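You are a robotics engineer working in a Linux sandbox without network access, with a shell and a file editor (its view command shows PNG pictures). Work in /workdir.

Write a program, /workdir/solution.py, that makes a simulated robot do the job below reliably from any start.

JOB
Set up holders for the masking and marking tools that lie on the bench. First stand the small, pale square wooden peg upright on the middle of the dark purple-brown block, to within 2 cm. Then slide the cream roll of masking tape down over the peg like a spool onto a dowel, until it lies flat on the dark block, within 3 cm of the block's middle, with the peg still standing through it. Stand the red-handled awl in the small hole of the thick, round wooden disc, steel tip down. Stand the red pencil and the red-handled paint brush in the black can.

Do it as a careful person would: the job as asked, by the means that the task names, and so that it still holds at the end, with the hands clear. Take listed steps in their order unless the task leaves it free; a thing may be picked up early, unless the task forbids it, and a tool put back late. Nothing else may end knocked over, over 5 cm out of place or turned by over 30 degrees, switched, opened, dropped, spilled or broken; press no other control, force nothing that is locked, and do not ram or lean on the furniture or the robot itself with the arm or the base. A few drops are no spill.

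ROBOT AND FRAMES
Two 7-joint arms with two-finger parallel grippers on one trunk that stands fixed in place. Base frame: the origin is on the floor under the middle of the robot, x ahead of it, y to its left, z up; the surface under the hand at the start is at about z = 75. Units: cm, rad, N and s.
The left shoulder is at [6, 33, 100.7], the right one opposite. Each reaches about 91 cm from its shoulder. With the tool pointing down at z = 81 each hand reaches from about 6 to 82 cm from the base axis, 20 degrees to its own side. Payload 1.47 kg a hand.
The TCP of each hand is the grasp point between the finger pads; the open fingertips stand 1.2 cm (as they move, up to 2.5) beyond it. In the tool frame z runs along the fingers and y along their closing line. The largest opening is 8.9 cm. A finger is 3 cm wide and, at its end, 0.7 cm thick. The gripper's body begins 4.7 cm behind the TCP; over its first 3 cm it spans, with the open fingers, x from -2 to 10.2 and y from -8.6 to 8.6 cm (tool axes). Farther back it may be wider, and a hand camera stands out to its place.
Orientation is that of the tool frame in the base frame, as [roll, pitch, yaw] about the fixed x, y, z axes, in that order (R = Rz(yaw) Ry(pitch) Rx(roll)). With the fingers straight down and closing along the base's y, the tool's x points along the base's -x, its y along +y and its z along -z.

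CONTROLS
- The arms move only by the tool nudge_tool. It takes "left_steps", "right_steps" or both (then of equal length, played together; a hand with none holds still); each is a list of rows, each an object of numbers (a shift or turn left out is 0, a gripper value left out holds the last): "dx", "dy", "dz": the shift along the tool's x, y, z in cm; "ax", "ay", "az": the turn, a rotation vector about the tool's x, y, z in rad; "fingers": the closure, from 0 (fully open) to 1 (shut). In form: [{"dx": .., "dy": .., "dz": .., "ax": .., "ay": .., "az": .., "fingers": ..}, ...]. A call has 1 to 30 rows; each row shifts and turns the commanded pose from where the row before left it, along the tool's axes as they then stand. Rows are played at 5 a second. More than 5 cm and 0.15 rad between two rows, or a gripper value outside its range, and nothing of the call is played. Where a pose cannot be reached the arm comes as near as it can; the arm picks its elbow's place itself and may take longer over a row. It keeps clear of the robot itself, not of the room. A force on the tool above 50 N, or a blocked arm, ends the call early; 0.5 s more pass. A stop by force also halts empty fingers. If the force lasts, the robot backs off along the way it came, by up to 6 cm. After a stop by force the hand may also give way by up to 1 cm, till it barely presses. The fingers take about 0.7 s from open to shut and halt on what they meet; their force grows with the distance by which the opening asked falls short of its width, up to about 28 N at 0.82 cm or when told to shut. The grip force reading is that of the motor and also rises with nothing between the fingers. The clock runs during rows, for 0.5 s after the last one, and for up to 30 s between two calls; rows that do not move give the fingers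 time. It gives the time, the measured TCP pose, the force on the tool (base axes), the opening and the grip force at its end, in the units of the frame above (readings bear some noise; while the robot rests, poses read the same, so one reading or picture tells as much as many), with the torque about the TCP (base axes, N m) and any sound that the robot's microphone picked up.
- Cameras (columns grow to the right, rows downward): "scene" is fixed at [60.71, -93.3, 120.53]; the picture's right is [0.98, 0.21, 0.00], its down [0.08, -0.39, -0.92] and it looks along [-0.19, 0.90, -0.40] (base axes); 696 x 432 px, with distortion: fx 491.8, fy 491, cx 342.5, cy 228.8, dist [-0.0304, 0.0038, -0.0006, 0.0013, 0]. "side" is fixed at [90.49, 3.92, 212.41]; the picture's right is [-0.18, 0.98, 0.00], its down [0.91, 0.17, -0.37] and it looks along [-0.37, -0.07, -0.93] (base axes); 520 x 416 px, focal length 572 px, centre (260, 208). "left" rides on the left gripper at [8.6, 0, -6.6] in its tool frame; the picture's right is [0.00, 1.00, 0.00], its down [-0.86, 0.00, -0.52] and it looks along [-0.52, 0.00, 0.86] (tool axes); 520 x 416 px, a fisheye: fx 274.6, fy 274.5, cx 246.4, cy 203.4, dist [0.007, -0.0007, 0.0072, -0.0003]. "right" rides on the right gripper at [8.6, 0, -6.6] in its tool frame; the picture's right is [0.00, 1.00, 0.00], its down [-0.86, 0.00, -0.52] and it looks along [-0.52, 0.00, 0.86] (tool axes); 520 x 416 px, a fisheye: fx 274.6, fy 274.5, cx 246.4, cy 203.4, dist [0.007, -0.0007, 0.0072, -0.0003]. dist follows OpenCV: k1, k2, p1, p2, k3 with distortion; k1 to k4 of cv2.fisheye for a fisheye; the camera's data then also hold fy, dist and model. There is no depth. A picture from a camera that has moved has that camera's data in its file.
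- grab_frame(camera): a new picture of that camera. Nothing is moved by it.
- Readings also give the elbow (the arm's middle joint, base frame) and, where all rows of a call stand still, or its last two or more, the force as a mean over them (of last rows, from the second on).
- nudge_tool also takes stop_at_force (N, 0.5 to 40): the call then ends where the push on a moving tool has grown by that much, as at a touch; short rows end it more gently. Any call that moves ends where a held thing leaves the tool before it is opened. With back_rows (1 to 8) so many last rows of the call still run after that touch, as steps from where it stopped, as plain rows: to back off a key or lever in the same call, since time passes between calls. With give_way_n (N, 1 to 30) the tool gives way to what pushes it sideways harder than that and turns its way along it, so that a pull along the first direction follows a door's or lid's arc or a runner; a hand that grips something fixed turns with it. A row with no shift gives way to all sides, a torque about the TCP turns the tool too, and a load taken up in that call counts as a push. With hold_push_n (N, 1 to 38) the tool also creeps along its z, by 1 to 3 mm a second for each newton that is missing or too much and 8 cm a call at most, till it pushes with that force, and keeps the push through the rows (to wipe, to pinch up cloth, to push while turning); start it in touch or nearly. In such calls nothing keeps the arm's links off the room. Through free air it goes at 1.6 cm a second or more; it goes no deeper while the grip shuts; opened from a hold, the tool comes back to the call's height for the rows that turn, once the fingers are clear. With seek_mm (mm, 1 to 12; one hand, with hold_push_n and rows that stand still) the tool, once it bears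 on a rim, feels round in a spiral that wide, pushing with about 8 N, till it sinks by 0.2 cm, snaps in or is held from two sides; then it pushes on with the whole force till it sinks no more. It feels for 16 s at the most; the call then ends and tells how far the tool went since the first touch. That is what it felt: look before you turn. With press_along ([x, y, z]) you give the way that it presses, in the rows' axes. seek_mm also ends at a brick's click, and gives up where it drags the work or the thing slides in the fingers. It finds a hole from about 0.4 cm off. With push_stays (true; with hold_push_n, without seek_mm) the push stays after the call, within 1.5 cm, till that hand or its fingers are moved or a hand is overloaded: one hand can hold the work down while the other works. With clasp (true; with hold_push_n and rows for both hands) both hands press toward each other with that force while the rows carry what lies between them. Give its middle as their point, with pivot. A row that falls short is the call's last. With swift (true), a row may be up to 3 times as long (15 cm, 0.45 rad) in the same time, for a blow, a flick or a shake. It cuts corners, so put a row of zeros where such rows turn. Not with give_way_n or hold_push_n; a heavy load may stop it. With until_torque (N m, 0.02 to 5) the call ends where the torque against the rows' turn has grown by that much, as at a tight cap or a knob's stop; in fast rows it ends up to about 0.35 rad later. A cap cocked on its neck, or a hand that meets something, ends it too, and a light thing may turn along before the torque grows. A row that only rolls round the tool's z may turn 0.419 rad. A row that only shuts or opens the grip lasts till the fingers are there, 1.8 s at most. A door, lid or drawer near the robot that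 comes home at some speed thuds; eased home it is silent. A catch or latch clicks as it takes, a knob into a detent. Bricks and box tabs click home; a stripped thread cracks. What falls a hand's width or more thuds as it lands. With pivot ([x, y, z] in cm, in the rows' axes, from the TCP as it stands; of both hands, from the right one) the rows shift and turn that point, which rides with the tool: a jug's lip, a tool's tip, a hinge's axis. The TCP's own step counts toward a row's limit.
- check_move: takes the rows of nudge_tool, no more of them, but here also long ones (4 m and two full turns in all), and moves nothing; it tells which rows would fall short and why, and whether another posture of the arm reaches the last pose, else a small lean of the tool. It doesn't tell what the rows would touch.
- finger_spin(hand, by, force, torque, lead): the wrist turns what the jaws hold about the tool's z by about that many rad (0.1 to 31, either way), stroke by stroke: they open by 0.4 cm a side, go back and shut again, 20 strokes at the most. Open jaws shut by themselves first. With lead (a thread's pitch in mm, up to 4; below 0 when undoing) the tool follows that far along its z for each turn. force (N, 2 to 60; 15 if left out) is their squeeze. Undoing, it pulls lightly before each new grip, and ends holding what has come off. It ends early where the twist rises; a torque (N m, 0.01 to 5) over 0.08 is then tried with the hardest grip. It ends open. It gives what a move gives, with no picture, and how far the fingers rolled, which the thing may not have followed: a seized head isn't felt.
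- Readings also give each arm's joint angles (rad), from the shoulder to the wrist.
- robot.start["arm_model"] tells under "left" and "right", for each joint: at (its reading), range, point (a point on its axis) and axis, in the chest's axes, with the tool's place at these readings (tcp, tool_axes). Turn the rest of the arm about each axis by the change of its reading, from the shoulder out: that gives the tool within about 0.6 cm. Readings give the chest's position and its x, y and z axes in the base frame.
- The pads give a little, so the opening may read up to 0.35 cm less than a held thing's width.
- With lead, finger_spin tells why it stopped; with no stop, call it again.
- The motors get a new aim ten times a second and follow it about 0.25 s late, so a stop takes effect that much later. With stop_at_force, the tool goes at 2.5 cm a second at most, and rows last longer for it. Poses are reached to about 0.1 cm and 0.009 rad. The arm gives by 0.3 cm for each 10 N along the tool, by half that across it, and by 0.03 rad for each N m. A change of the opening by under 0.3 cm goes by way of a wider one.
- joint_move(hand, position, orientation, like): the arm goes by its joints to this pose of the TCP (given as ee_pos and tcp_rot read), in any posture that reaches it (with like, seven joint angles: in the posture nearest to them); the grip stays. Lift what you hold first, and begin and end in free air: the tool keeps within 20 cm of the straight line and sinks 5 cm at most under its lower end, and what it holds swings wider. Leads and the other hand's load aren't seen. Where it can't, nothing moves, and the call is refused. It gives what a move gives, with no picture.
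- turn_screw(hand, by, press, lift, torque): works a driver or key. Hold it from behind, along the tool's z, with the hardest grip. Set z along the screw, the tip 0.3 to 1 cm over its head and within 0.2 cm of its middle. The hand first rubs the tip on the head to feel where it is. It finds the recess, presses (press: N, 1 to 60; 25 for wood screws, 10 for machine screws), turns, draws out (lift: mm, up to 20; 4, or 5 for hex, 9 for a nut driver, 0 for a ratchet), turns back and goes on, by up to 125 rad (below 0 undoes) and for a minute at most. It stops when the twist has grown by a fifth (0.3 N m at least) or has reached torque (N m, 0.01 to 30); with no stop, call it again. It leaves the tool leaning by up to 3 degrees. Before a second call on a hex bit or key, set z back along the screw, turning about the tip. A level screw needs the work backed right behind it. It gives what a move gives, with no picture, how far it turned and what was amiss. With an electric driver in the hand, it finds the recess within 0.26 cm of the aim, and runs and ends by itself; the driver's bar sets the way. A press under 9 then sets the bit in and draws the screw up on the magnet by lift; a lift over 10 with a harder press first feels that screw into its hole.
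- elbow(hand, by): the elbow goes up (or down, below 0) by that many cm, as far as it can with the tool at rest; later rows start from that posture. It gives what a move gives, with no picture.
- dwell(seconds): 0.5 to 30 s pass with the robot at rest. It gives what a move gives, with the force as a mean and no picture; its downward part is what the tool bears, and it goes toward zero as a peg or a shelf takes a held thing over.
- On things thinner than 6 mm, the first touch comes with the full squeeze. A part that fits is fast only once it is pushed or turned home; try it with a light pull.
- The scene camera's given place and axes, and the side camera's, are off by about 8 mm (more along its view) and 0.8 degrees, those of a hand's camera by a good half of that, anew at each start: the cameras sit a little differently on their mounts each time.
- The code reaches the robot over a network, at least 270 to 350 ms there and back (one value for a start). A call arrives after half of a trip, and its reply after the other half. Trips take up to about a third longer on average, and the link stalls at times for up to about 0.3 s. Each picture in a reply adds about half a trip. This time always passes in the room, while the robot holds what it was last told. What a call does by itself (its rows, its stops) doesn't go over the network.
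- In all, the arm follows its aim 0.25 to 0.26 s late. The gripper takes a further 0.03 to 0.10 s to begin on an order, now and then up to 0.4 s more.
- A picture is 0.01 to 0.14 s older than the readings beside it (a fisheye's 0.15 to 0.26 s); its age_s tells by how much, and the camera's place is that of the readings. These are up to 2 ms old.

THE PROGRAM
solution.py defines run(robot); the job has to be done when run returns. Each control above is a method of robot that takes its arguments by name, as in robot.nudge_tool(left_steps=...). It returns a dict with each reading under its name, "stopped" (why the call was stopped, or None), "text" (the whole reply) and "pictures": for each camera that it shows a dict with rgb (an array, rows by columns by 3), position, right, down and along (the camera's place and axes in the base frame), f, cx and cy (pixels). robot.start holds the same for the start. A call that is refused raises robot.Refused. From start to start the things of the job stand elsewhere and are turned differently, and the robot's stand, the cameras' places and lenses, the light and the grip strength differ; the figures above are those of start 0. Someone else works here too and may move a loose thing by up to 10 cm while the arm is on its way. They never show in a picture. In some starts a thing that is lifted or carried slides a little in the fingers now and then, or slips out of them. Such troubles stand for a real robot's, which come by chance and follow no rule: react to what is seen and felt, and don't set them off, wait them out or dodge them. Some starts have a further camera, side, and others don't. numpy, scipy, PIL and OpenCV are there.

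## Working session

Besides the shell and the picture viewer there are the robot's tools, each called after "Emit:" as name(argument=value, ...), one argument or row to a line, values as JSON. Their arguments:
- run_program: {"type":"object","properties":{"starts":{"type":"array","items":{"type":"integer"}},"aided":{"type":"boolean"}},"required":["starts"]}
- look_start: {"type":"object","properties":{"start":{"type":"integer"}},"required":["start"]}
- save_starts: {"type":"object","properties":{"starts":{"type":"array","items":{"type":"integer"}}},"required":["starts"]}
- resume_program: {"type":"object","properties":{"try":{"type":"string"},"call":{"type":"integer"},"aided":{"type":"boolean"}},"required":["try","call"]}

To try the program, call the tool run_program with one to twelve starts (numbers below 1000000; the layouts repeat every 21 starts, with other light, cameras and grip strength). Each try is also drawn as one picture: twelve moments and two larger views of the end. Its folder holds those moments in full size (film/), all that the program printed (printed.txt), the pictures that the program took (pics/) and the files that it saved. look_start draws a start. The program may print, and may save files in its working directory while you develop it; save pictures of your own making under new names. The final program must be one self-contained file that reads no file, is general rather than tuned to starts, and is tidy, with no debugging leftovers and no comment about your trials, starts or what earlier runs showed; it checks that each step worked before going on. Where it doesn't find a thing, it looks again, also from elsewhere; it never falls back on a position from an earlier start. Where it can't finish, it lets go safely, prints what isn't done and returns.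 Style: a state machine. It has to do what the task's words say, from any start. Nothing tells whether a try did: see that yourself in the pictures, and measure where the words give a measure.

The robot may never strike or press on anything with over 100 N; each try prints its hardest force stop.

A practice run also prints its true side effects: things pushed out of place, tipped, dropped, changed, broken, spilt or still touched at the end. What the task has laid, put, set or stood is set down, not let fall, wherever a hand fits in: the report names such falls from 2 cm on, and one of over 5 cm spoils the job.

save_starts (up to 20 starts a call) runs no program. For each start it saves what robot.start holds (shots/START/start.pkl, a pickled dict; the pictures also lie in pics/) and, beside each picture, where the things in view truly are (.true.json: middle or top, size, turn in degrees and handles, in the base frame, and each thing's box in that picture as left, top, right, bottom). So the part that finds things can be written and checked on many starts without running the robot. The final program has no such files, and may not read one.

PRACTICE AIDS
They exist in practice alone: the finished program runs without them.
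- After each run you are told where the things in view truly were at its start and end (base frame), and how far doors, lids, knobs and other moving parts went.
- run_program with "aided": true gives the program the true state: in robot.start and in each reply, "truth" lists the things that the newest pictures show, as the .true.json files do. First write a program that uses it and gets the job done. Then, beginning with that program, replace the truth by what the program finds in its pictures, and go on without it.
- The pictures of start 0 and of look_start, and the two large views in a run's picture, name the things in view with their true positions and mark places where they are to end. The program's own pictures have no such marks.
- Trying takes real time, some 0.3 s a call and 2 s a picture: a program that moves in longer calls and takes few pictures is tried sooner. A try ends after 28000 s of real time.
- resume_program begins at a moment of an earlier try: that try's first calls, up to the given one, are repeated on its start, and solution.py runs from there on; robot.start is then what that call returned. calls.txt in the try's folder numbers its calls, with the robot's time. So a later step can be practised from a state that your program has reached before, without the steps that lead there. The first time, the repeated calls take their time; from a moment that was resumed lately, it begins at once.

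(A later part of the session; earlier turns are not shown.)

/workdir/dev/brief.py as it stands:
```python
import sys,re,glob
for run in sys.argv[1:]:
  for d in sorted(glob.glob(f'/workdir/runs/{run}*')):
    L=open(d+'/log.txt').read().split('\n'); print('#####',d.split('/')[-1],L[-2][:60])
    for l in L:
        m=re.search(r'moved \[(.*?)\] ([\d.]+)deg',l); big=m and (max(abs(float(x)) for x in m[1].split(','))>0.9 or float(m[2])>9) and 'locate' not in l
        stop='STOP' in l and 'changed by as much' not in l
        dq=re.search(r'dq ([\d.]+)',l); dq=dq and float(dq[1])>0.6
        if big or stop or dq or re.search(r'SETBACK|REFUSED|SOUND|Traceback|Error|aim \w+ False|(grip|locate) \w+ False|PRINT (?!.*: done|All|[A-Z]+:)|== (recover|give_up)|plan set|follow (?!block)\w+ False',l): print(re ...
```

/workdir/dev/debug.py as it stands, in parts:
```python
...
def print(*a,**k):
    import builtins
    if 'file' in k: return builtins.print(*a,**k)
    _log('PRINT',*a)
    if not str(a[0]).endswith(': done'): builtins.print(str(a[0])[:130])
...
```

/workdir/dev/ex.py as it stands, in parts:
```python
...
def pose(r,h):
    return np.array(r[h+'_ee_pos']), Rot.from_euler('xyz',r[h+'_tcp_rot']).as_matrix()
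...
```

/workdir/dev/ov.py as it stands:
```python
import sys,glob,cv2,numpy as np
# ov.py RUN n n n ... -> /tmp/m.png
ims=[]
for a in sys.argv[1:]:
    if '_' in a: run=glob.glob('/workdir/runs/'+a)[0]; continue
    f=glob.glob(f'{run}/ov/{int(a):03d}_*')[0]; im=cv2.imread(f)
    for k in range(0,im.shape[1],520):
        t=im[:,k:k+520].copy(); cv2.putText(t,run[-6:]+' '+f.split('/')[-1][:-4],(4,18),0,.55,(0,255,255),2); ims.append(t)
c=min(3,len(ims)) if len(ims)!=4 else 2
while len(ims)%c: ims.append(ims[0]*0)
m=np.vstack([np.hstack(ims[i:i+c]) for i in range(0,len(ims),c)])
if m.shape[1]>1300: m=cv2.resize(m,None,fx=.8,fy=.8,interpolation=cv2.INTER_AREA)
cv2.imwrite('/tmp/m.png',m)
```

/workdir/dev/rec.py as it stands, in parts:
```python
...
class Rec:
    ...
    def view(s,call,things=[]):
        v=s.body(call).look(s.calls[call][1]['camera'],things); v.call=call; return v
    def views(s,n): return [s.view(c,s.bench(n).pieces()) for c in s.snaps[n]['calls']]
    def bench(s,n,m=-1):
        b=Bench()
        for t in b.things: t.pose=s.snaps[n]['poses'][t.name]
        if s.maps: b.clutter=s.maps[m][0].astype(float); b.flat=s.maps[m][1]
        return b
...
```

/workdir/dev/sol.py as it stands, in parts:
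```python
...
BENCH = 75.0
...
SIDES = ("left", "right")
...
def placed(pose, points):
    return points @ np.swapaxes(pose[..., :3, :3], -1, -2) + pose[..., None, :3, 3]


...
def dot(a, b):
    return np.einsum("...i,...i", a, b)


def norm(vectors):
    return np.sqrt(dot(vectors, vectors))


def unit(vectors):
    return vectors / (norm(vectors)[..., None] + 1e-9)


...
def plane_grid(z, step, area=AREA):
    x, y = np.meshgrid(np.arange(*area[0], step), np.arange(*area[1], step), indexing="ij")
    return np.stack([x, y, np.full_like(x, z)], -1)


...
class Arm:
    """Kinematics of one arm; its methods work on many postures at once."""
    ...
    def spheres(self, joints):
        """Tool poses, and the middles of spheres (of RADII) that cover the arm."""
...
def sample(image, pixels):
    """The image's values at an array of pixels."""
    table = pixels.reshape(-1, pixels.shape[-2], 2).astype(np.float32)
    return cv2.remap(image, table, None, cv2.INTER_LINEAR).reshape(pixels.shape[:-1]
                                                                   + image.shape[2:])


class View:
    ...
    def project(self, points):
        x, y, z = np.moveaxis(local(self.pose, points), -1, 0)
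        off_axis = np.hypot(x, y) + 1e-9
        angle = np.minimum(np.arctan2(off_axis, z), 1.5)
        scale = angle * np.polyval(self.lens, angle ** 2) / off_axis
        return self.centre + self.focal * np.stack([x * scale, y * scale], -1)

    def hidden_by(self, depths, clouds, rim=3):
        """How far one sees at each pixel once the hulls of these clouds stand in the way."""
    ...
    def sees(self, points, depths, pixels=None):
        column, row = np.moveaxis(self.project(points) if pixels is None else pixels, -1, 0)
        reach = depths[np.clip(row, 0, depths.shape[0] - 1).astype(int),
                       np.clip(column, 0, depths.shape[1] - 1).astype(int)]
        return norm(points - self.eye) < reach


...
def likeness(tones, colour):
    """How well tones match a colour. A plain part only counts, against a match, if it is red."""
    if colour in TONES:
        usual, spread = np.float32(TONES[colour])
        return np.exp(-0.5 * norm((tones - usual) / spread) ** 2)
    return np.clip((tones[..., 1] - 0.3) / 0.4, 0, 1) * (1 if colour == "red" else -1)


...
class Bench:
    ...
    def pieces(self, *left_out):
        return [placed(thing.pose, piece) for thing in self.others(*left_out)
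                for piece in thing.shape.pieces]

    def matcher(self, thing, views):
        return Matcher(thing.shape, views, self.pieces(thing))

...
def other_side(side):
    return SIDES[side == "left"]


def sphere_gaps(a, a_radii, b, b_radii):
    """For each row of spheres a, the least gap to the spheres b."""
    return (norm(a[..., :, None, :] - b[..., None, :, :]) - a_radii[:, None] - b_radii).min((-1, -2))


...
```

View /workdir/runs/012_start224/film.png

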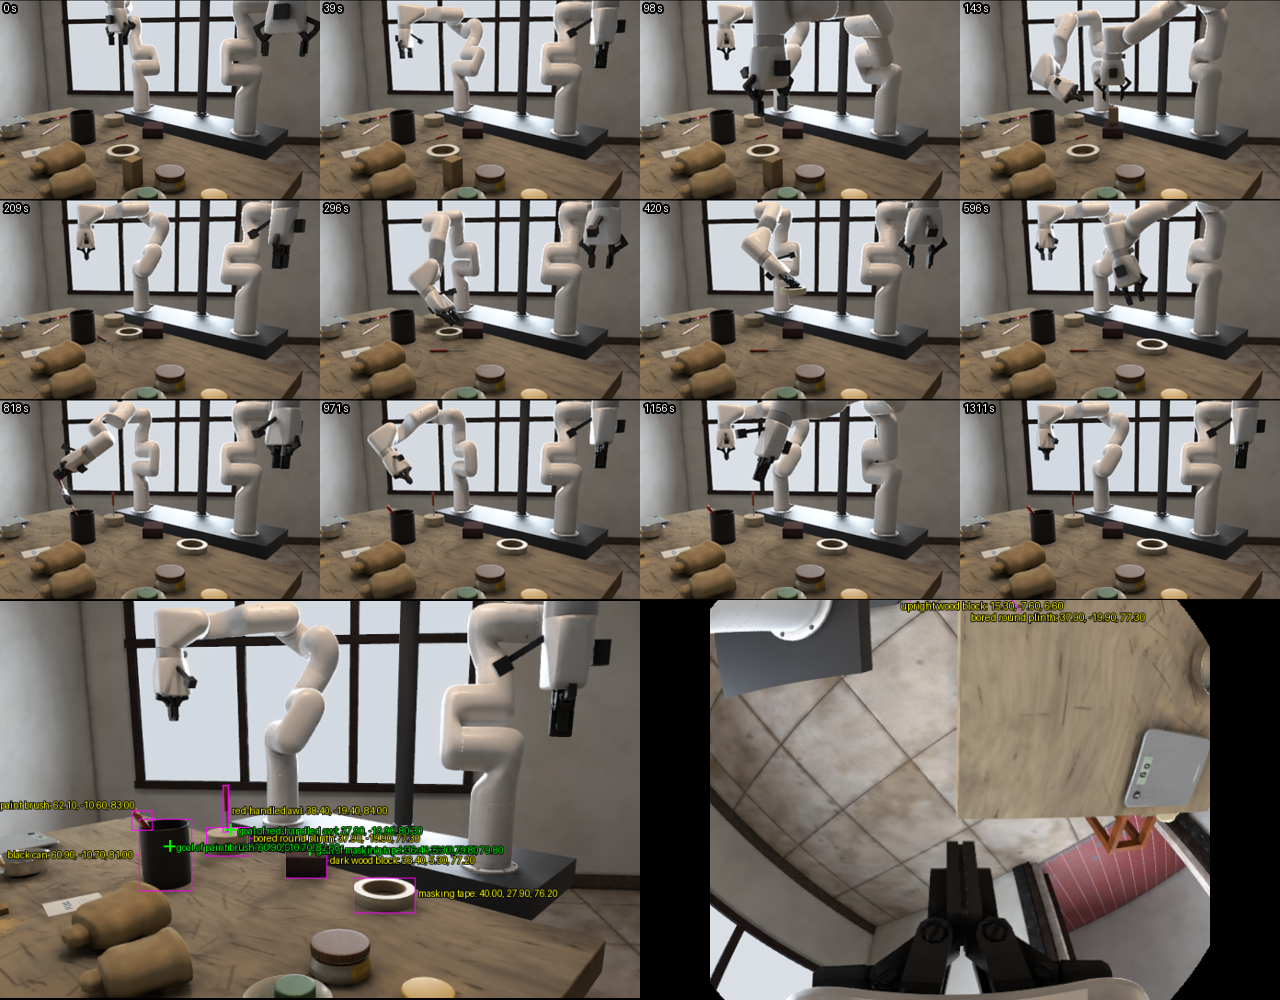

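```bash
cd /workdir/dev; grep -E "^\[(7[2-9]|8[0-5]) " ../runs/012_start224/log.txt | cut -c1-250; python3 ov.py 012_start223 23 24 25; grep -E "^\[(32[0-9]) " ../runs/012_start224/log.txt | cut -c1-200 | grep "#"
```

```text
[72 160s]    nudge left 1  p [32.87, -1.15, 100.85] F [0.9, 0.1, 0.3] w 4.17    
[73 162s]    joint left 0  p [45.03, 3.35, 93.06] F [-0.3, 0.1, -0.4] w 4.17 dq 0.01 q[0.4, 0.3, 0.1, 1.8, 0.3, 1.4, -2.3]   
[74 164s]    joint left 0  p [65.18, 19.95, 89.6] F [-1.2, -0.1, 0.3] w 4.17 dq 0.04 q[-0.1, 0.6, 0.0, 1.6, 1.0, 1.3, -2.2]   
[75 164s]  #17 follow tape True [0.86] moved [-0.03, -0.11, 0.0] 0.0deg at [60.64, 13.57, 76.25] x[1.0, 0.0, 0.0] z[0.0, 0.0, 1.0] | true+0 err [-0.06, -0.03, 0.05] yaw 69.0 tilt 0
[76 169s]    nudge left 7 {'stop_at_force': 5} p [65.01, 14.24, 81.63] F [-0.8, -0.7, 0.1] w 4.17    
[77 169s]  #18 follow tape True [0.83] moved [0.0, 0.11, 0.0] 0.0deg at [60.64, 13.68, 76.25] x[1.0, 0.0, 0.0] z[0.0, 0.0, 1.0] | true+0 err [-0.06, 0.08, 0.05] yaw 69.0 tilt 0
[77 169s] == grasp slide the tape over the peg
[78 172s]    nudge left 7 {'stop_at_force': 4} p [65.09, 14.35, 78.8] F [0.7, 0.6, 1.1] w 4.17    
[79 174s]    nudge left 1 {'stop_at_force': 4} p [65.09, 14.35, 78.59] F [-0.3, -0.4, 0.5] w 4.17    
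[80 175s]    nudge left 1  p [65.11, 14.25, 78.56] F [-1.4, 0.0, -0.4] w 2.01    
[81 177s]    nudge left 4  p [65.18, 14.33, 81.58] F [-0.4, 0.3, -0.7] w 2.01    
[82 179s]    nudge left 7  p [65.08, 19.94, 89.75] F [-0.4, 0.1, -0.8] w 2.01    
[82 179s]  grip [-1.55, 4.45, 1.82] x [0.0, -1.0, 0.0] z [0.82, 0.0, -0.57] goal [65.09, 14.28, 78.56]
[82 179s] == carry slide the tape over the peg
[83 181s]    joint left 0  p [39.68, 1.67, 96.87] F [-0.3, 0.3, 1.4] w 0.0 dq 0.04 q[0.3, 0.3, 0.1, 1.8, 0.7, 1.7, -2.4]   
[83 181s] !! SETBACK the tape is not between the fingers
[83 181s] PRINT CARRY: the tape is not between the fingers
[83 181s] == recover slide the tape over the peg
[84 183s]    nudge left 1  p [39.64, 1.68, 96.84] F [0.4, -0.2, -0.3] w 4.1    SOUND ['heard: thud, thud']
[84 183s] == inspect slide the tape over the peg
[85 186s]    joint left 0  p [41.97, 0.89, 102.75] F [-0.4, -1.4, 0.5] w 4.1 dq 0.03 q[0.3, 0.2, 0.1, 1.8, 0.8, 1.6, -2.3]   
[324 872s]  #127 follow can True [0.6] moved [0.04, -0.13, 0.0] 0.0deg at [60.85, -10.7, 81.0] x[1.0, 0.0, 0.0] z[0.0, 0.0, 1.0] | true+0 err [-0.05, 0.0, 0.0] yaw 3.0 tilt 0
[324 872s]  #128 locate pencil False [0.49] moved [0.0, 0.0, 0.0] 0.0deg at [61.0, -11.38, 82.55] x[-0.15, 0.57, -0.81] | true+0 err [-2.5, -0.58, -0.35] yaw 107.0 tilt 61
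[324 872s]  #129 search pencil False (0.42, [0.45, 0.45, 0.52]) moved [0.0, 0.0, 0.0] 0.0deg at [61.0, -11.38, 82.55] x[-0.15, 0.57, -0.81] | true+0 err [-2.5, -0.58, -0.35] yaw 107.0 tilt 61
[324 872s]  #130 search pencil True (0.45, [0.56, 0.61, 0.61]) moved [21.47, 1.73, -7.83] 93.5deg at [82.47, -9.65, 74.72] x[-0.98, 0.07, 0.18] | true+0 err [18.97, 1.15, -8.18] yaw 107.0 tilt 61
[324 872s]  #131 locate brush True [0.62] moved [3.06, -0.18, -0.56] 25.2deg at [61.85, -10.52, 83.24] x[-0.54, 0.07, -0.84] | true+0 err [-0.25, 0.08, 0.24] yaw 173.0 tilt 58
```

View /tmp/m.png

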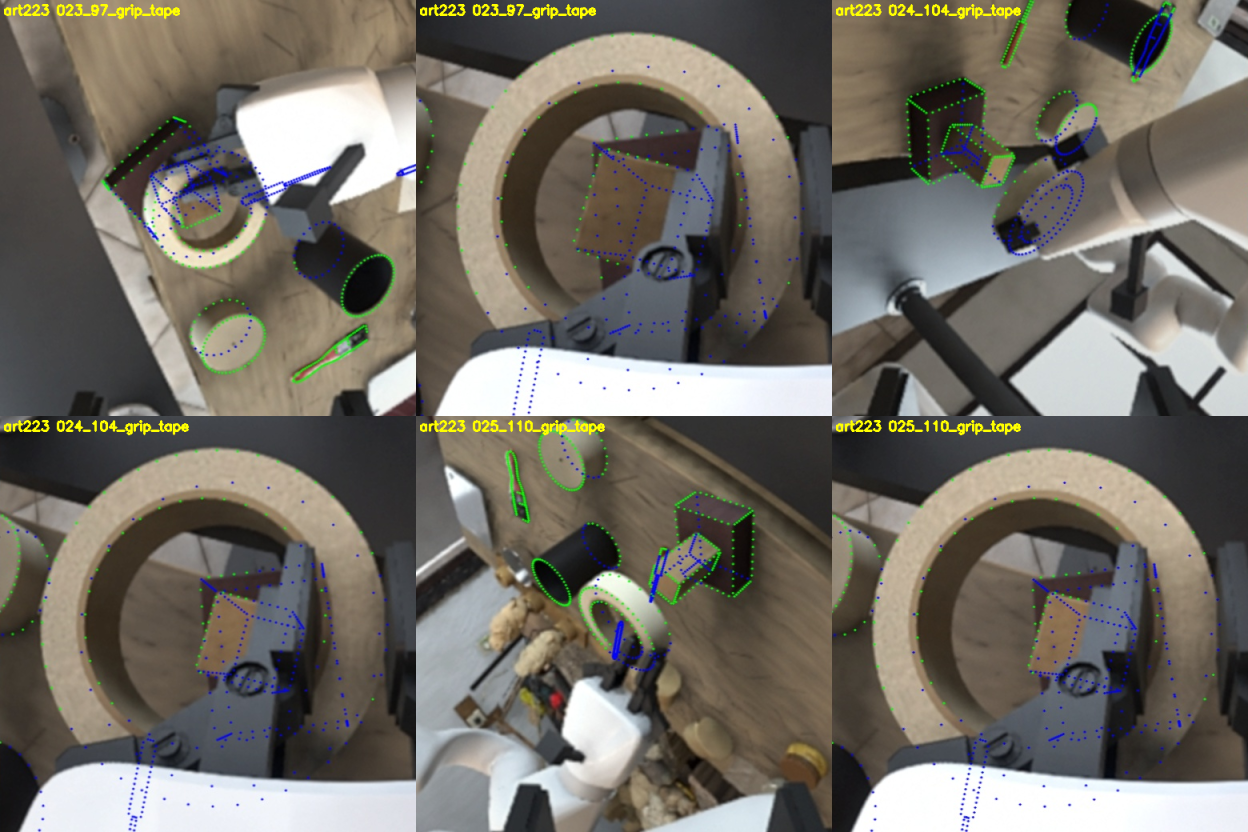

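```bash
cd /workdir/dev; for r in 210 216; do grep -n -B9 -A1 "left the tool" ../runs/012_start$r/log.txt | grep -v PRINT | grep -v "SETBACK" | cut -c1-200 | sed -E 's/ (x|z)\[[^]]*\]//g' | head -48; echo; done
```

```text
317-[217 511s]    joint right 0  p [57.83, -33.06, 91.7] F [0.0, -0.4, 0.1] w 4.05 dq 0.04 q[0.0, 0.2, 0.0, 1.9, 0.0, 1.0, -0.7]   
318-[218 511s]  #56 follow brush True [0.67] moved [-0.23, -0.03, 0.0] 0.3deg at [52.82, -37.12, 75.6] | true+0 err [-0.08, -0.02, -0.1] yaw -139.0 tilt 0
319-[219 517s]    nudge right 8 {'stop_at_force': 5} p [57.59, -33.0, 80.62] F [0.1, 0.3, -0.9] w 4.05    
320-[220 517s]  #57 follow brush True [0.62] moved [0.16, -0.01, 0.0] 0.8deg at [52.98, -37.13, 75.6] | true+0 err [0.08, -0.03, -0.1] yaw -139.0 tilt 0
321-[220 517s] == grasp stand the brush in the can
322-[221 521s]    nudge right 7 {'stop_at_force': 4} p [57.75, -32.97, 77.92] F [0.5, -0.2, -0.2] w 4.05    
323-[222 523s]    nudge right 8 {'stop_at_force': 2.5} p [57.83, -32.98, 77.51] F [0.0, -0.7, -0.1] w 4.05    
324-[223 524s]    nudge right 1  p [57.83, -32.97, 77.53] F [-1.8, -0.3, 2.2] w 2.5    
325-[224 526s]    nudge right 4  p [57.69, -33.0, 80.58] F [0.6, 0.0, -0.5] w 2.5    
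326:[225 527s]    nudge right 8  p [57.71, -32.97, 80.9] F [0.2, 0.8, 0.2] w 0.0  STOP stopped in row 2 (right hand): the held thing left the tool; the commanded pose is now the measured one  
329-[225 527s] == recover stand the brush in the can
--
346-[234 558s]  #60 follow brush True [0.63] moved [-0.09, -0.21, 0.0] 0.5deg at [53.02, -37.02, 75.6] | true+0 err [0.02, -0.02, -0.1] yaw -139.0 tilt 0
347-[235 565s]    nudge right 8 {'stop_at_force': 5} p [57.71, -32.89, 80.71] F [0.1, -0.5, -1.0] w 4.13    
348-[236 565s]  #61 follow brush True [0.61] moved [0.0, 0.01, 0.0] 1.3deg at [53.02, -37.01, 75.6] | true+0 err [0.02, -0.01, -0.1] yaw -139.0 tilt 0
349-[236 565s] == grasp stand the brush in the can
350-[237 568s]    nudge right 7 {'stop_at_force': 4} p [57.89, -32.96, 77.98] F [-0.5, 0.5, -0.3] w 4.13    
351-[238 571s]    nudge right 8 {'stop_at_force': 2.5} p [57.81, -32.84, 77.42] F [0.6, 0.2, 0.5] w 4.13  STOP stopped in row 8 (right hand): the force on the tool changed by as much as was asked; the
352-[239 572s]    nudge right 1  p [57.82, -32.81, 77.51] F [0.9, 0.5, -0.2] w 4.13    
353-[240 573s]    nudge right 1  p [57.82, -32.81, 77.52] F [0.3, 0.3, 0.3] w 2.5    
354-[241 575s]    nudge right 4  p [57.81, -32.99, 80.57] F [0.9, -0.6, -0.3] w 0.17    
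355:[242 576s]    nudge right 8  p [57.8, -32.99, 80.57] F [0.7, 0.2, 0.2] w 0.0  STOP stopped in row 1 (right hand): the held thing left the tool; the commanded pose is now the measured one  
358-[242 576s] == recover stand the brush in the can

41-[44 96s]  #10 follow peg True [0.62] moved [0.0, -0.08, 0.0] 0.3deg at [65.33, 6.45, 78.9] | true+0 err [-0.17, 0.05, 0.0] yaw -32.0 tilt 0
42-[44 96s] == grasp stand the peg on the block
43-[45 100s]    nudge left 13 {'stop_at_force': 4} p [65.27, 6.27, 80.89] F [0.7, 0.4, -0.2] w 7.27    
44-[46 101s]    nudge left 1 {'stop_at_force': 4} p [65.38, 6.45, 80.81] F [-0.3, 0.8, 0.0] w 7.27    
45-[47 103s]    nudge left 1  p [65.37, 6.39, 80.83] F [0.9, -0.3, -0.6] w 4.1    
46-[48 105s]    nudge left 7  p [65.13, 6.66, 86.09] F [-0.4, 0.3, -0.8] w 4.1    
47-[49 108s]    nudge left 8  p [65.34, 6.22, 96.99] F [0.0, -0.3, -0.9] w 4.1    
48-[49 108s]  grip [0.0, 0.0, 1.9] x [-1.0, 0.0, 0.0] z [0.0, 0.0, -1.0] goal [65.33, 6.45, 80.8]
49-[49 108s] == carry stand the peg on the block
50:[50 111s]    joint left 0  p [55.39, 10.3, 97.04] F [-0.5, -0.1, -0.5] w 0.01 dq 0.02 q[0.4, 0.2, 0.0, 1.7, 0.0, 1.2, -0.1] STOP stopped (left hand): the held thing left the tool; the commanded pos
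53-[50 111s] == recover stand the peg on the block
--
129-[96 221s]    joint left 0  p [50.65, 43.38, 89.63] F [-0.2, -0.3, -0.1] w 4.18 dq 0.04 q[-0.6, 0.3, 0.0, 2.0, 0.9, 1.4, -2.4]   
130-[97 221s]  #22 follow tape True [0.84] moved [-0.04, 0.02, 0.0] 0.0deg at [47.97, 36.21, 76.25] | true+0 err [-0.03, 0.11, 0.05] yaw 36.0 tilt 0
131-[98 227s]    nudge left 7 {'stop_at_force': 5} p [52.25, 38.1, 81.7] F [0.4, -1.2, 0.0] w 4.18    
132-[99 227s]  #23 follow tape True [0.82] moved [-0.05, -0.05, 0.0] 0.0deg at [47.92, 36.16, 76.25] | true+0 err [-0.08, 0.06, 0.05] yaw 36.0 tilt 0
133-[99 227s] == grasp slide the tape over the peg
134-[100 231s]    nudge left 8 {'stop_at_force': 4} p [51.95, 37.77, 78.78] F [1.4, 0.3, -0.3] w 4.18    
135-[101 232s]    nudge left 1 {'stop_at_force': 4} p [52.1, 37.88, 78.5] F [0.1, 0.2, -0.6] w 4.18    
136-[102 233s]    nudge left 1  p [52.09, 37.87, 78.5] F [0.3, -0.2, 0.3] w 2.05    
137-[103 235s]    nudge left 4  p [52.09, 37.92, 81.54] F [0.0, 0.7, 0.5] w 0.0    
138:[104 236s]    nudge left 7  p [52.08, 37.94, 81.51] F [-0.8, -0.2, -0.2] w 0.0  STOP stopped in row 1 (left hand): the held thing left the tool; the commanded pose is now the measured one  
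141-[104 236s] == recover slide the tape over the peg
--
158-[113 258s]    joint left 0  p [50.29, 43.19, 89.58] F [-0.4, 0.2, 0.7] w 4.14 dq 0.03 q[-0.4, 0.3, -0.2, 2.1, 0.9, 1.4, -2.4]   
159-[114 258s]  #26 follow tape True [0.84] moved [0.01, -0.02, 0.0] 0.0deg at [47.66, 35.95, 76.25] | true+0 err [-0.04, 0.05, 0.05] yaw 37.0 tilt 0
160-[115 264s]    nudge left 7 {'stop_at_force': 5} p [51.87, 37.77, 81.5] F [0.0, 0.2, 0.2] w 4.14    
161-[116 264s]  #27 follow tape True [0.81] moved [-0.02, -0.01, 0.0] 0.0deg at [47.65, 35.94, 76.25] | true+0 err [-0.05, 0.04, 0.05] yaw 37.0 tilt 0
162-[116 264s] == grasp slide the tape over the peg
163-[117 268s]    nudge left 7 {'stop_at_force': 4} p [51.84, 37.72, 79.04] F [0.4, 0.1, -0.5] w 4.14    
164-[118 269s]    nudge left 2 {'stop_at_force': 4} p [51.75, 37.6, 78.54] F [0.9, -0.2, -0.6] w 4.14    
165-[119 270s]    nudge left 1  p [51.77, 37.62, 78.57] F [-0.2, -0.8, 0.4] w 2.03    
166-[120 272s]    nudge left 4  p [51.74, 37.85, 81.56] F [0.3, 0.4, -0.8] w 2.03    
167:[121 274s]    nudge left 7  p [50.8, 41.82, 87.72] F [0.5, 1.1, 0.0] w 0.0  STOP stopped in row 7 (left hand): the held thing left the tool; the commanded pose is now the measured one  
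170-[121 274s] == recover slide the tape over the peg
```

```bash
cd /workdir/dev; cat > t_cream.py <<'E'
from rec import *
import glob
for d in sorted(glob.glob('/workdir/runs/'+sys.argv[1]+'*')):
    R=Rec(d.split('/')[-1]); 
    for nm,col in (('tape','cream'),('disc','cream'),('peg','pine'),('block','purple'),('can','black')):
      out=[]
      ns=[k for k,s in R.snaps.items() if s['name']==nm and len(s['calls'])<=2 and s['tag'] in('grip','follow')]
      for n in ns[::2][:4]:
        b=R.bench(n); t=b[nm]; V=R.views(n); m=b.matcher(t,V)
        for v,dp in m.sights:
            sp=placed(t.pose,t.shape.spots); px=v.project(sp); ok=v.sees(sp,dp,px)&(dot(unit(v.eye-sp),t.shape.normals@t.pose[:3,:3].T)>.15)
            if ok.sum()>3: out.append(np.r_[np.median(sample(v.tones,px)[ok],0),likeness(sample(v.tones,px)[ok],col).mean()].astype(float).round(2).tolist())
      bad=[o for o in out if o[3]<.35]
      if bad: print(d[-3:],nm,bad, 'of',len(out))
E
python3 t_cream.py 012; python3 brief.py 012_start22[235-9] 012_start23 012_start21 012_start221 | grep -v "made out\|grip tape False\|== recover" | cut -c1-170 | head -60; grep -h "  tip \|SEEK" ../runs/012*/log.txt | wc -l;  grep -h "SEEK" ../runs/012*/log.txt
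```

```text
210 block [[-0.49, 0.01, -0.35, 0.22]] of 6
216 block [[-0.39, -0.01, -0.34, 0.3]] of 6
221 peg [[-0.0, -0.01, 0.09, 0.32]] of 3
221 block [[-0.38, 0.01, -0.33, 0.22]] of 5
223 tape [[0.8, 0.03, 0.11, 0.06], [0.75, 0.0, 0.13, 0.07], [0.79, 0.04, 0.13, 0.04], [0.68, 0.04, 0.17, 0.03], [0.76, 0.03, 0.11, 0.07]] of 7
223 peg [[0.31, -0.05, 0.09, 0.29], [-0.6, 0.05, 0.1, 0.32]] of 4
223 block [[-0.22, 0.03, -0.36, 0.21]] of 6
224 peg [[0.27, -0.03, 0.1, 0.33], [-0.47, -0.1, -0.23, 0.0], [-0.54, -0.07, -0.26, 0.0]] of 5
226 block [[-0.36, 0.01, -0.32, 0.27]] of 6
227 peg [[0.2, -0.04, 0.09, 0.3]] of 5
227 block [[-0.6, -0.01, -0.36, 0.24]] of 5
229 block [[-1.0, 0.03, -0.26, 0.3]] of 6
230 block [[-0.69, -0.01, -0.24, 0.27]] of 5
##### 012_start222 [217 510s] PRINT All done.
[197 458s]  #52 grip brush True [0.53, 0.59, 0.59] moved [0.04, 0.0, 0.99] 3.1deg at [54.7, -15.43, 84.54] | true+0 err [0.1, -0.03, 0.44] yaw 154.0 tilt 80
##### 012_start223 [303 715s] PRINT All done.
[120 259s]    joint left 0  p [14.9, 15.54, 118.86] F [0.5, 0.5, 0.2] w 5.81 dq 0.78 q[1.7, -1.2, 0.0, 2.3, -0.4, 1.7, 0.9]   
[135 286s] REFUSED joint_move it found no way there; nothing moved
[174 396s]    joint left 0  p [18.25, 16.77, 114.88] F [0.0, 1.0, -0.2] w 5.81 dq 2.73 q[1.4, -0.8, 0.0, 2.2, 2.7, -1.3, -2.1]   
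##### 012_start225 [213 507s] PRINT All done.
##### 012_start226 [214 512s] PRINT All done.
[181 427s] REFUSED joint_move it found no way there; nothing moved
##### 012_start227 [234 566s] PRINT All done.
[145 331s]  #41 follow pencil False (0.0, [0.13, 0.39, 0.48]) moved [0.0, 0.0, 0.0] 0.0deg at [52.28, -45.4, 75.38] | true+0 err [-5.52, -4.2, -0.02] yaw 161.0 tilt 68
[145 331s] !! SETBACK the pencil is not where it was
[150 343s]  #42 locate pencil False [] moved [0.0, 0.0, 0.0] 0.0deg at [52.28, -45.4, 75.38] | true+0 err [-5.52, -4.2, -0.02] yaw 161.0 tilt 68
[150 343s]  #43 search pencil True (0.85, [0.41, 0.76, 0.85]) moved [5.43, 4.14, 0.0] 1.1deg at [57.71, -41.26, 75.38] | true+0 err [-0.09, -0.06, -0.02] yaw 161.0 tilt 6
[155 362s]  #47 follow brush False (0.43, [0.21, 0.43, 0.43]) moved [0.0, 0.0, 0.0] 0.0deg at [46.66, -55.58, 75.6] | true+0 err [-0.14, -0.08, -0.1] yaw -19.0 tilt 0
##### 012_start228 [234 566s] PRINT All done.
[127 272s]    nudge right 5 {'hold_push_n': 3, 'seek_mm': 5, 'press_along': [0.9990410941689023, -0.043428588435252505, 0.005554265777238171]} p [32.9, -13.63, 89.18] F [
[179 420s]  #47 search brush True (0.38, [0.41, 0.77, 0.8]) moved [1.84, -7.16, 0.0] 4.6deg at [27.53, -44.38, 75.6] | true+0 err [0.03, 0.42, -0.1] yaw -81.0 tilt 0
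[179 420s]  #48 follow brush True (0.2, [0.41, 0.77, 0.8]) moved [1.84, -7.16, 0.0] 4.6deg at [27.53, -44.38, 75.6] | true+0 err [0.03, 0.42, -0.1] yaw -81.0 tilt 0
[179 420s] !! SETBACK the brush is not where it was
[188 442s]  #49 locate brush False [] moved [0.0, 0.0, 0.0] 0.0deg at [27.53, -44.38, 75.6] | true+0 err [0.03, 0.42, -0.1] yaw -81.0 tilt 0
##### 012_start229 [214 499s] PRINT All done.
##### 012_start230 [223 555s] PRINT All done.
[148 328s]  #41 grip pencil True [0.67, 0.68, 0.68] moved [-0.4, 1.45, -0.33] 14.2deg at [51.43, -3.9, 101.37] | true+0 err [0.03, 0.0, -0.23] yaw -76.0 tilt 87
[148 328s] !! SETBACK the pencil has slid in the fingers
[204 482s]  #56 locate brush False [0.45] moved [0.0, 0.0, 0.0] 0.0deg at [54.26, -4.46, 83.86] | true+0 err [-0.34, -0.56, -0.24] yaw -135.0 tilt 81
[207 498s]  #60 locate brush False [0.45] moved [0.0, 0.0, 0.0] 0.0deg at [54.26, -4.46, 83.86] | true+0 err [-0.34, -0.56, -0.24] yaw -135.0 tilt 81
##### 012_start210 [294 715s] PRINT All done.
[52 115s]  #11 grip peg True [0.27, 0.52, 0.51] moved [-0.12, 0.06, -3.63] 4.4deg at [47.55, 1.25, 86.79] | true+0 err [-0.05, 0.05, -0.11] yaw -135.0 tilt 4
[52 115s] !! SETBACK the peg has slid in the fingers
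[73 158s]  plan set the awl aside: left hold 3.0 cost 12.3 open 2.0 z [0.0, 0.1, -0.99] room 0.4
[191 434s]  #49 grip pencil True [0.65, 0.69, 0.69] moved [0.11, -1.56, -0.76] 15.4deg at [58.93, -18.61, 100.94] | true+0 err [-0.07, -0.21, -0.36] yaw 98.0 tilt 87
[191 434s] !! SETBACK the pencil has slid in the fingers
[225 527s]    nudge right 8  p [57.71, -32.97, 80.9] F [0.2, 0.8, 0.2] w 0.0  STOP stopped in row 2 (right hand): the held thing left the tool; the commanded pose is now 
[225 527s] !! SETBACK the right hand was stopped: stopped in row 2 (right hand): the held thing left the tool; the commanded pose is now the measured one
[231 538s]  #58 locate brush False [] moved [0.0, 0.0, 0.0] 0.0deg at [52.97, -37.12, 78.85] | true+0 err [-0.03, -0.12, 3.15] yaw -139.0 tilt 0
[231 538s]  #59 search brush True (0.73, [0.46, 0.73, 0.73]) moved [0.14, 0.3, -3.25] 0.3deg at [53.11, -36.82, 75.6] | true+0 err [0.11, 0.18, -0.1] yaw -139.0 tilt 0
[242 576s]    nudge right 8  p [57.8, -32.99, 80.57] F [0.7, 0.2, 0.2] w 0.0  STOP stopped in row 1 (right hand): the held thing left the tool; the commanded pose is now 
[242 576s] !! SETBACK the right hand was stopped: stopped in row 1 (right hand): the held thing left the tool; the commanded pose is now the measured one
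[248 587s]  #62 locate brush False [] moved [0.0, 0.0, 0.0] 0.0deg at [52.99, -37.05, 78.51] | true+0 err [-0.21, 0.15, 2.81] yaw -140.0 tilt 0
[248 587s]  #63 search brush True (0.71, [0.47, 0.71, 0.71]) moved [0.22, -0.09, -2.91] 1.3deg at [53.21, -37.14, 75.6] | true+0 err [0.01, 0.06, -0.1] yaw -140.0 tilt 0
##### 012_start216 [274 643s] PRINT All done.
[50 111s]    joint left 0  p [55.39, 10.3, 97.04] F [-0.5, -0.1, -0.5] w 0.01 dq 0.02 q[0.4, 0.2, 0.0, 1.7, 0.0, 1.2, -0.1] STOP stopped (left hand): the held thing left 
[50 111s] !! SETBACK the left arm did not arrive: stopped (left hand): the held thing left the tool; the commanded pose is now the measured one
[56 124s]  #11 locate peg False [] moved [0.0, 0.0, 0.0] 0.0deg at [55.4, 10.3, 95.14] | true+0 err [-0.2, 0.2, 16.24] yaw -31.0 tilt 0
[56 124s]  #12 search peg True (0.51, [0.31, 0.48, 0.51]) moved [0.12, -0.13, -16.24] 0.5deg at [55.52, 10.16, 78.9] | true+0 err [-0.08, 0.06, 0.0] yaw -31.0 tilt 0
[71 158s]  #15 grip peg True [0.26, 0.54, 0.54] moved [-0.07, 0.16, -2.62] 3.8deg at [41.99, 16.51, 87.77] | true+0 err [-0.11, 0.21, -0.03] yaw -30.0 tilt 4
[71 158s] !! SETBACK the peg has slid in the fingers
[104 236s]    nudge left 7  p [52.08, 37.94, 81.51] F [-0.8, -0.2, -0.2] w 0.0  STOP stopped in row 1 (left hand): the held thing left the tool; the commanded pose is now
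[104 236s] !! SETBACK the left hand was stopped: stopped in row 1 (left hand): the held thing left the tool; the commanded pose is now the measured one
[110 246s]  #24 locate tape False [] moved [0.0, 0.0, 0.0] 0.0deg at [47.94, 36.2, 79.2] | true+0 err [0.24, 0.3, 3.0] yaw 37.0 tilt 0
[110 246s]  #25 search tape True (0.81, [0.38, 0.4, 0.81]) moved [-0.28, -0.23, -2.95] 0.1deg at [47.66, 35.97, 76.25] | true+0 err [-0.04, 0.07, 0.05] yaw 37.0 tilt 0
[121 274s]    nudge left 7  p [50.8, 41.82, 87.72] F [0.5, 1.1, 0.0] w 0.0  STOP stopped in row 7 (left hand): the held thing left the tool; the commanded pose is now the
[121 274s] !! SETBACK the left hand was stopped: stopped in row 7 (left hand): the held thing left the tool; the commanded pose is now the measured one
[127 284s]  #28 locate tape False [] moved [0.0, 0.0, 0.0] 0.0deg at [46.66, 40.08, 85.41] | true+0 err [-0.84, 3.98, 9.21] yaw 46.0 tilt 0
[127 284s]  #29 search tape True (0.81, [0.45, 0.48, 0.81]) moved [0.78, -3.86, -9.16] 0.2deg at [47.45, 36.22, 76.25] | true+0 err [-0.05, 0.12, 0.05] yaw 46.0 tilt 0
##### 012_start221 [219 542s] PRINT All done.
[202 474s]  #57 locate brush False [0.48] moved [0.0, 0.0, 0.0] 0.0deg at [60.21, -20.18, 83.9] | true+0 err [0.81, -0.98, -0.2] yaw -36.0 tilt 98
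[204 491s]  #61 locate brush False [0.48] moved [0.0, 0.0, 0.0] 0.0deg at [60.21, -20.18, 83.9] | true+0 err [0.81, -0.98, -0.2] yaw -36.0 tilt 98
53
[127 272s]    nudge right 5 {'hold_push_n': 3, 'seek_mm': 5, 'press_along': [0.9990410941689023, -0.043428588435252505, 0.005554265777238171]} p [32.9, -13.63, 89.18] F [0.0, 0.3, 0.7] w 1.06  STOP stopped in row 5 (right hand): it sank and bears again, or is held from two sides; the commanded pose is now the measured one SEEK time: 272.3 | left_ee_pos: [39.05, 3.22, 97.99] | left_tcp_rot: [-2.335, 0.405, 2.32] | left_wrist_force: [0.3, -0.2, 0.2] | left_mean force: [0.05, 0.03, 0.01] | left_moment: [-0.04, 0.0, -0.06] | left_grip_width: 2.77 | left_gripper_force: 0.1 | left_joint angles: [0.166, -0.037, 0.171, 2.22, 0.932, 1.281, 2.046] | left_elbow: [9.9, 31.42, 130.25] | right_ee_pos: [32.9, -13.63, 89.18] | right_tcp_rot: [1.627, 1.522, -1.278] | right_wrist_ 
```

```bash
cd /workdir/dev; cat > t_ref.py <<'E'
from rec import *
import glob
for d in sorted(glob.glob('/workdir/runs/012*')):
    R=Rec(d.split('/')[-1]); out={h:[] for h in SIDES}
    n=list(R.snaps)[7]; pieces=R.bench(n).pieces()
    G=[c for c,(nm,k,r) in R.calls.items() if nm=='grab_frame']
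    for c in G[:16:2]+G[16::3]:
        v=R.view(c,pieces); tones=v.logs@np.float32([[1/3,1.5,0],[1/3,-1.5,1.5],[1/3,0,-1.5]])
        bench=plane_grid(BENCH,1.0,((32,76),(-56,56))).reshape(-1,3); near=v.sees(bench,v.hidden_by(v.depths,pieces))&(norm(bench-v.eye)<60)
        if near.sum()>200: out[v.side].append(np.median(sample(tones,v.project(bench[near])),0))
    print(d[-3:],*[f'{h} {np.median(o,0).astype(float).round(2)} lo {np.min(o,0).astype(float).round(2)} hi {np.max(o,0).astype(float).round(2)}' for h,o in out.items()])
E
python3 t_ref.py
cat > t_dq.py <<'E'
from rec import *
import glob
rows=[]
for d in sorted(glob.glob('/workdir/runs/01[12]*')):
    R=Rec(d.split('/')[-1]); arms={h:Arm(h,R.start) for h in SIDES}
    for c,(nm,k,r) in R.calls.items():
        if nm=='joint_move':
            h=k['hand']; q=np.array(k['like']); dq=np.abs(q-r[h+'_joint angles']).max(); T,S=arms[h].spheres(q[None]); o=other_side(h); S2=arms[o].spheres(np.array(r[o+'_joint angles'])[None])[1][0]
            mast=(norm(S[0,5:,:2])-Arm.RADII[5:]).min(); own=sphere_gaps(S[:,Arm.HAND],Arm.RADII[Arm.HAND],S[:,Arm.UPPER_ARM],Arm.RADII[Arm.UPPER_ARM])[0]
            rows.append((dq,mast,own,sphere_gaps(S,Arm.RADII,S2,Arm.RADII)[0],np.minimum(q-arms[h].low,arms[h].high-q).min()))
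            if dq>.45: print(d[-12:],c,h,np.round(rows[-1],2),q.round(1),np.round(r[h+'_joint angles'],1),T[0,:3,3].round())
rows=np.array(rows); print(len(rows),np.percentile(rows,[0,.3,1,5,50],axis=0).round(2))
E
python3 t_dq.py
```

```text
210 left [4.62 0.26 0.28] lo [4.42 0.23 0.25] hi [4.92 0.28 0.3 ] right [4.77 0.24 0.27] lo [4.56 0.23 0.26] hi [4.98 0.27 0.31]
216 left [4.71 0.25 0.31] lo [4.59 0.21 0.26] hi [4.91 0.27 0.32] right [5.   0.23 0.27] lo [4.69 0.22 0.25] hi [5.1  0.27 0.31]
221 left [4.81 0.19 0.24] lo [4.58 0.15 0.2 ] hi [4.98 0.21 0.26] right [4.96 0.26 0.31] lo [4.63 0.24 0.29] hi [5.05 0.29 0.34]
222 left [4.73 0.17 0.3 ] lo [4.44 0.12 0.25] hi [4.9  0.18 0.31] right [4.87 0.22 0.26] lo [4.57 0.2  0.23] hi [4.99 0.26 0.31]
223 left [4.69 0.18 0.29] lo [4.55 0.14 0.25] hi [4.83 0.2  0.31] right [4.95 0.17 0.24] lo [4.68 0.15 0.22] hi [5.07 0.23 0.31]
224 left [4.73 0.24 0.31] lo [4.63 0.2  0.26] hi [5.01 0.27 0.32] right [4.87 0.15 0.25] lo [4.64 0.12 0.22] hi [5.15 0.19 0.29]
225 left [4.91 0.23 0.27] lo [4.69 0.2  0.25] hi [5.11 0.25 0.29] right [5.08 0.19 0.23] lo [4.73 0.17 0.21] hi [5.18 0.22 0.25]
226 left [4.67 0.19 0.27] lo [4.57 0.15 0.23] hi [4.9  0.21 0.28] right [4.84 0.15 0.24] lo [4.62 0.14 0.21] hi [5.03 0.18 0.26]
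227 left [4.64 0.22 0.28] lo [4.44 0.17 0.24] hi [4.87 0.23 0.3 ] right [4.89 0.16 0.25] lo [4.55 0.14 0.23] hi [5.04 0.19 0.27]
228 left [4.65 0.23 0.28] lo [4.47 0.21 0.25] hi [4.9  0.26 0.31] right [4.85 0.18 0.23] lo [4.65 0.15 0.19] hi [5.01 0.19 0.25]
229 left [4.79 0.18 0.26] lo [4.64 0.13 0.22] hi [4.97 0.19 0.28] right [4.99 0.17 0.25] lo [4.66 0.15 0.23] hi [5.14 0.23 0.3 ]
230 left [4.69 0.24 0.31] lo [4.58 0.2  0.27] hi [4.94 0.26 0.33] right [4.93 0.22 0.29] lo [4.74 0.2  0.26] hi [5.11 0.26 0.31]
012_start223 120 left [ 0.78 13.58 13.66  8.54  0.74] [ 0.9 -1.3  0.2  2.4 -0.   1.5  0.3] [ 1.7 -1.2  0.   2.3 -0.4  1.7  0.9] [ 15.  16. 119.]
012_start223 174 left [ 2.73 16.37 10.54  4.6   0.59] [ 0.8 -1.4  0.1  2.6  0.   1.4  0.5] [ 1.4 -0.8  0.   2.2  2.7 -1.3 -2.1] [ 18.  17. 115.]
012_start224 371 left [ 0.52 15.2  24.77 23.97  0.64] [ 1.  -0.   0.1  2.  -0.4  1.4 -2.4] [ 0.5 -0.   0.6  2.  -0.3  1.4 -2.4] [ 33.  -1. 101.]
2141 [[0.000e+00 1.055e+01 4.950e+00 3.000e+00 1.600e-01]
 [0.000e+00 1.124e+01 9.200e+00 4.030e+00 3.200e-01]
 [0.000e+00 1.294e+01 1.300e+01 4.870e+00 3.200e-01]
 [0.000e+00 1.759e+01 1.753e+01 7.690e+00 5.200e-01]
 [2.000e-02 2.562e+01 2.623e+01 4.312e+01 9.300e-01]]
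```

```bash
cd /workdir/dev; grep -h "joint" ../runs/01[12]*/log.txt | sed -E 's/.*q\[([^]]*)\].*/\1/' | grep -v joint | awk -F, '{print $2}' | sort -n | uniq -c | head -12 | tr '\n' ' '; echo; grep -h -B3 -A2 REFUSED ../runs/012*/log.txt | cut -c1-190; grep -E "  tip |== lower stand the awl|SEEK" ../runs/012_start22[2-9]/log.txt | sed -E 's/.*start([0-9]+).log.txt:/\1/' | cut -c1-70 | awk '{printf "%s;", $0} /lower/{print ""}' | sed -E 's/\[[0-9]+ [0-9]+s\]//g; s/ +/ /g; s/\(\[[^]]*\], np.float64\(([-0-9.]+)\)\)/\1/g' | cut -c1-260
```

```text
      3  -1.4       3  -1.2       5  -1.1       2  -1.0       5  -0.9      10  -0.8      28  -0.7     305  -0.6      24  -0.5      51  -0.4     207  -0.3     288  -0.2 
[134 286s] PRINT ALIGN: the tape cannot be made out in the hand
[134 286s] == recover slide the tape over the peg
[134 286s] == carry slide the tape over the peg
[135 286s] REFUSED joint_move it found no way there; nothing moved
[136 309s]    joint left 0  p [-10.01, 25.29, 121.84] F [0.1, -1.3, -0.9] w 5.81 dq 0.01 q[1.8, -0.7, 0.2, 1.9, 0.4, 2.2, -2.0]   
[137 311s]    joint left 0  p [30.04, 52.97, 107.98] F [0.8, -0.1, 0.4] w 5.81 dq 0.02 q[0.8, -1.1, -0.8, 2.2, -0.7, 1.9, -2.5]   
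--
[179 424s]  grip [-6.3, 0.0, 2.05] x [-1.0, 0.0, 0.0] z [0.0, 0.0, -1.0] goal [52.6, -39.62, 77.65]
[179 424s] == carry stand the brush in the can
[180 427s]    joint right 0  p [56.36, -40.13, 95.37] F [0.4, 0.0, -0.9] w 2.42 dq 0.06 q[0.1, 0.0, -0.2, 2.2, 0.0, 0.8, 2.0]   
[181 427s] REFUSED joint_move it found no way there; nothing moved
[182 430s]    joint right 0  p [56.97, -37.41, 100.69] F [0.7, 0.1, -0.1] w 2.42 dq 0.03 q[0.1, -0.2, -0.1, 2.2, -0.6, 0.7, 2.1]   
[183 433s]    joint right 0  p [56.6, -30.26, 103.55] F [0.4, -0.4, -0.5] w 2.42 dq 0.04 q[0.3, -0.2, 0.0, 2.4, -1.3, 0.7, 2.2]   
222 tip left 0.0;222 tip right 0.07;222 == lower stand the awl in the disc;
223 tip left 0.28;223 tip right -0.09;223 tip left -0.1;223 tip right 0.04;223 == lower stand the awl in the disc;
224 tip left 0.02;224 tip right 0.0;224 == lower stand the awl in the disc;
225 tip left 0.0;225 tip right None;225 tip left 0.02;225 tip right None;225 == lower stand the awl in the disc;
226 tip left -0.32;226 tip right 0.07;226 tip left 0.01;226 tip right -0.12;226 tip left -0.05;226 tip right 0.04;226 == lower stand the awl in the disc;
227 tip left 0.03;227 tip right 0.12;227 tip left 0.06;227 tip right 0.01;227 == lower stand the awl in the disc;
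228 tip left 0.12;228 tip right None;228 tip left 0.07;228 tip right None;228 == lower stand the awl in the disc;
228 nudge right 5 {'hold_push_n': 3, 'seek_mm': 5, 'press;229 tip left 0.75;229 tip right -0.04;229 tip left -0.09;229 tip right 0.12;229 tip left 0.1;229 tip right -0.11;229 == lower stand the awl in the disc;
```

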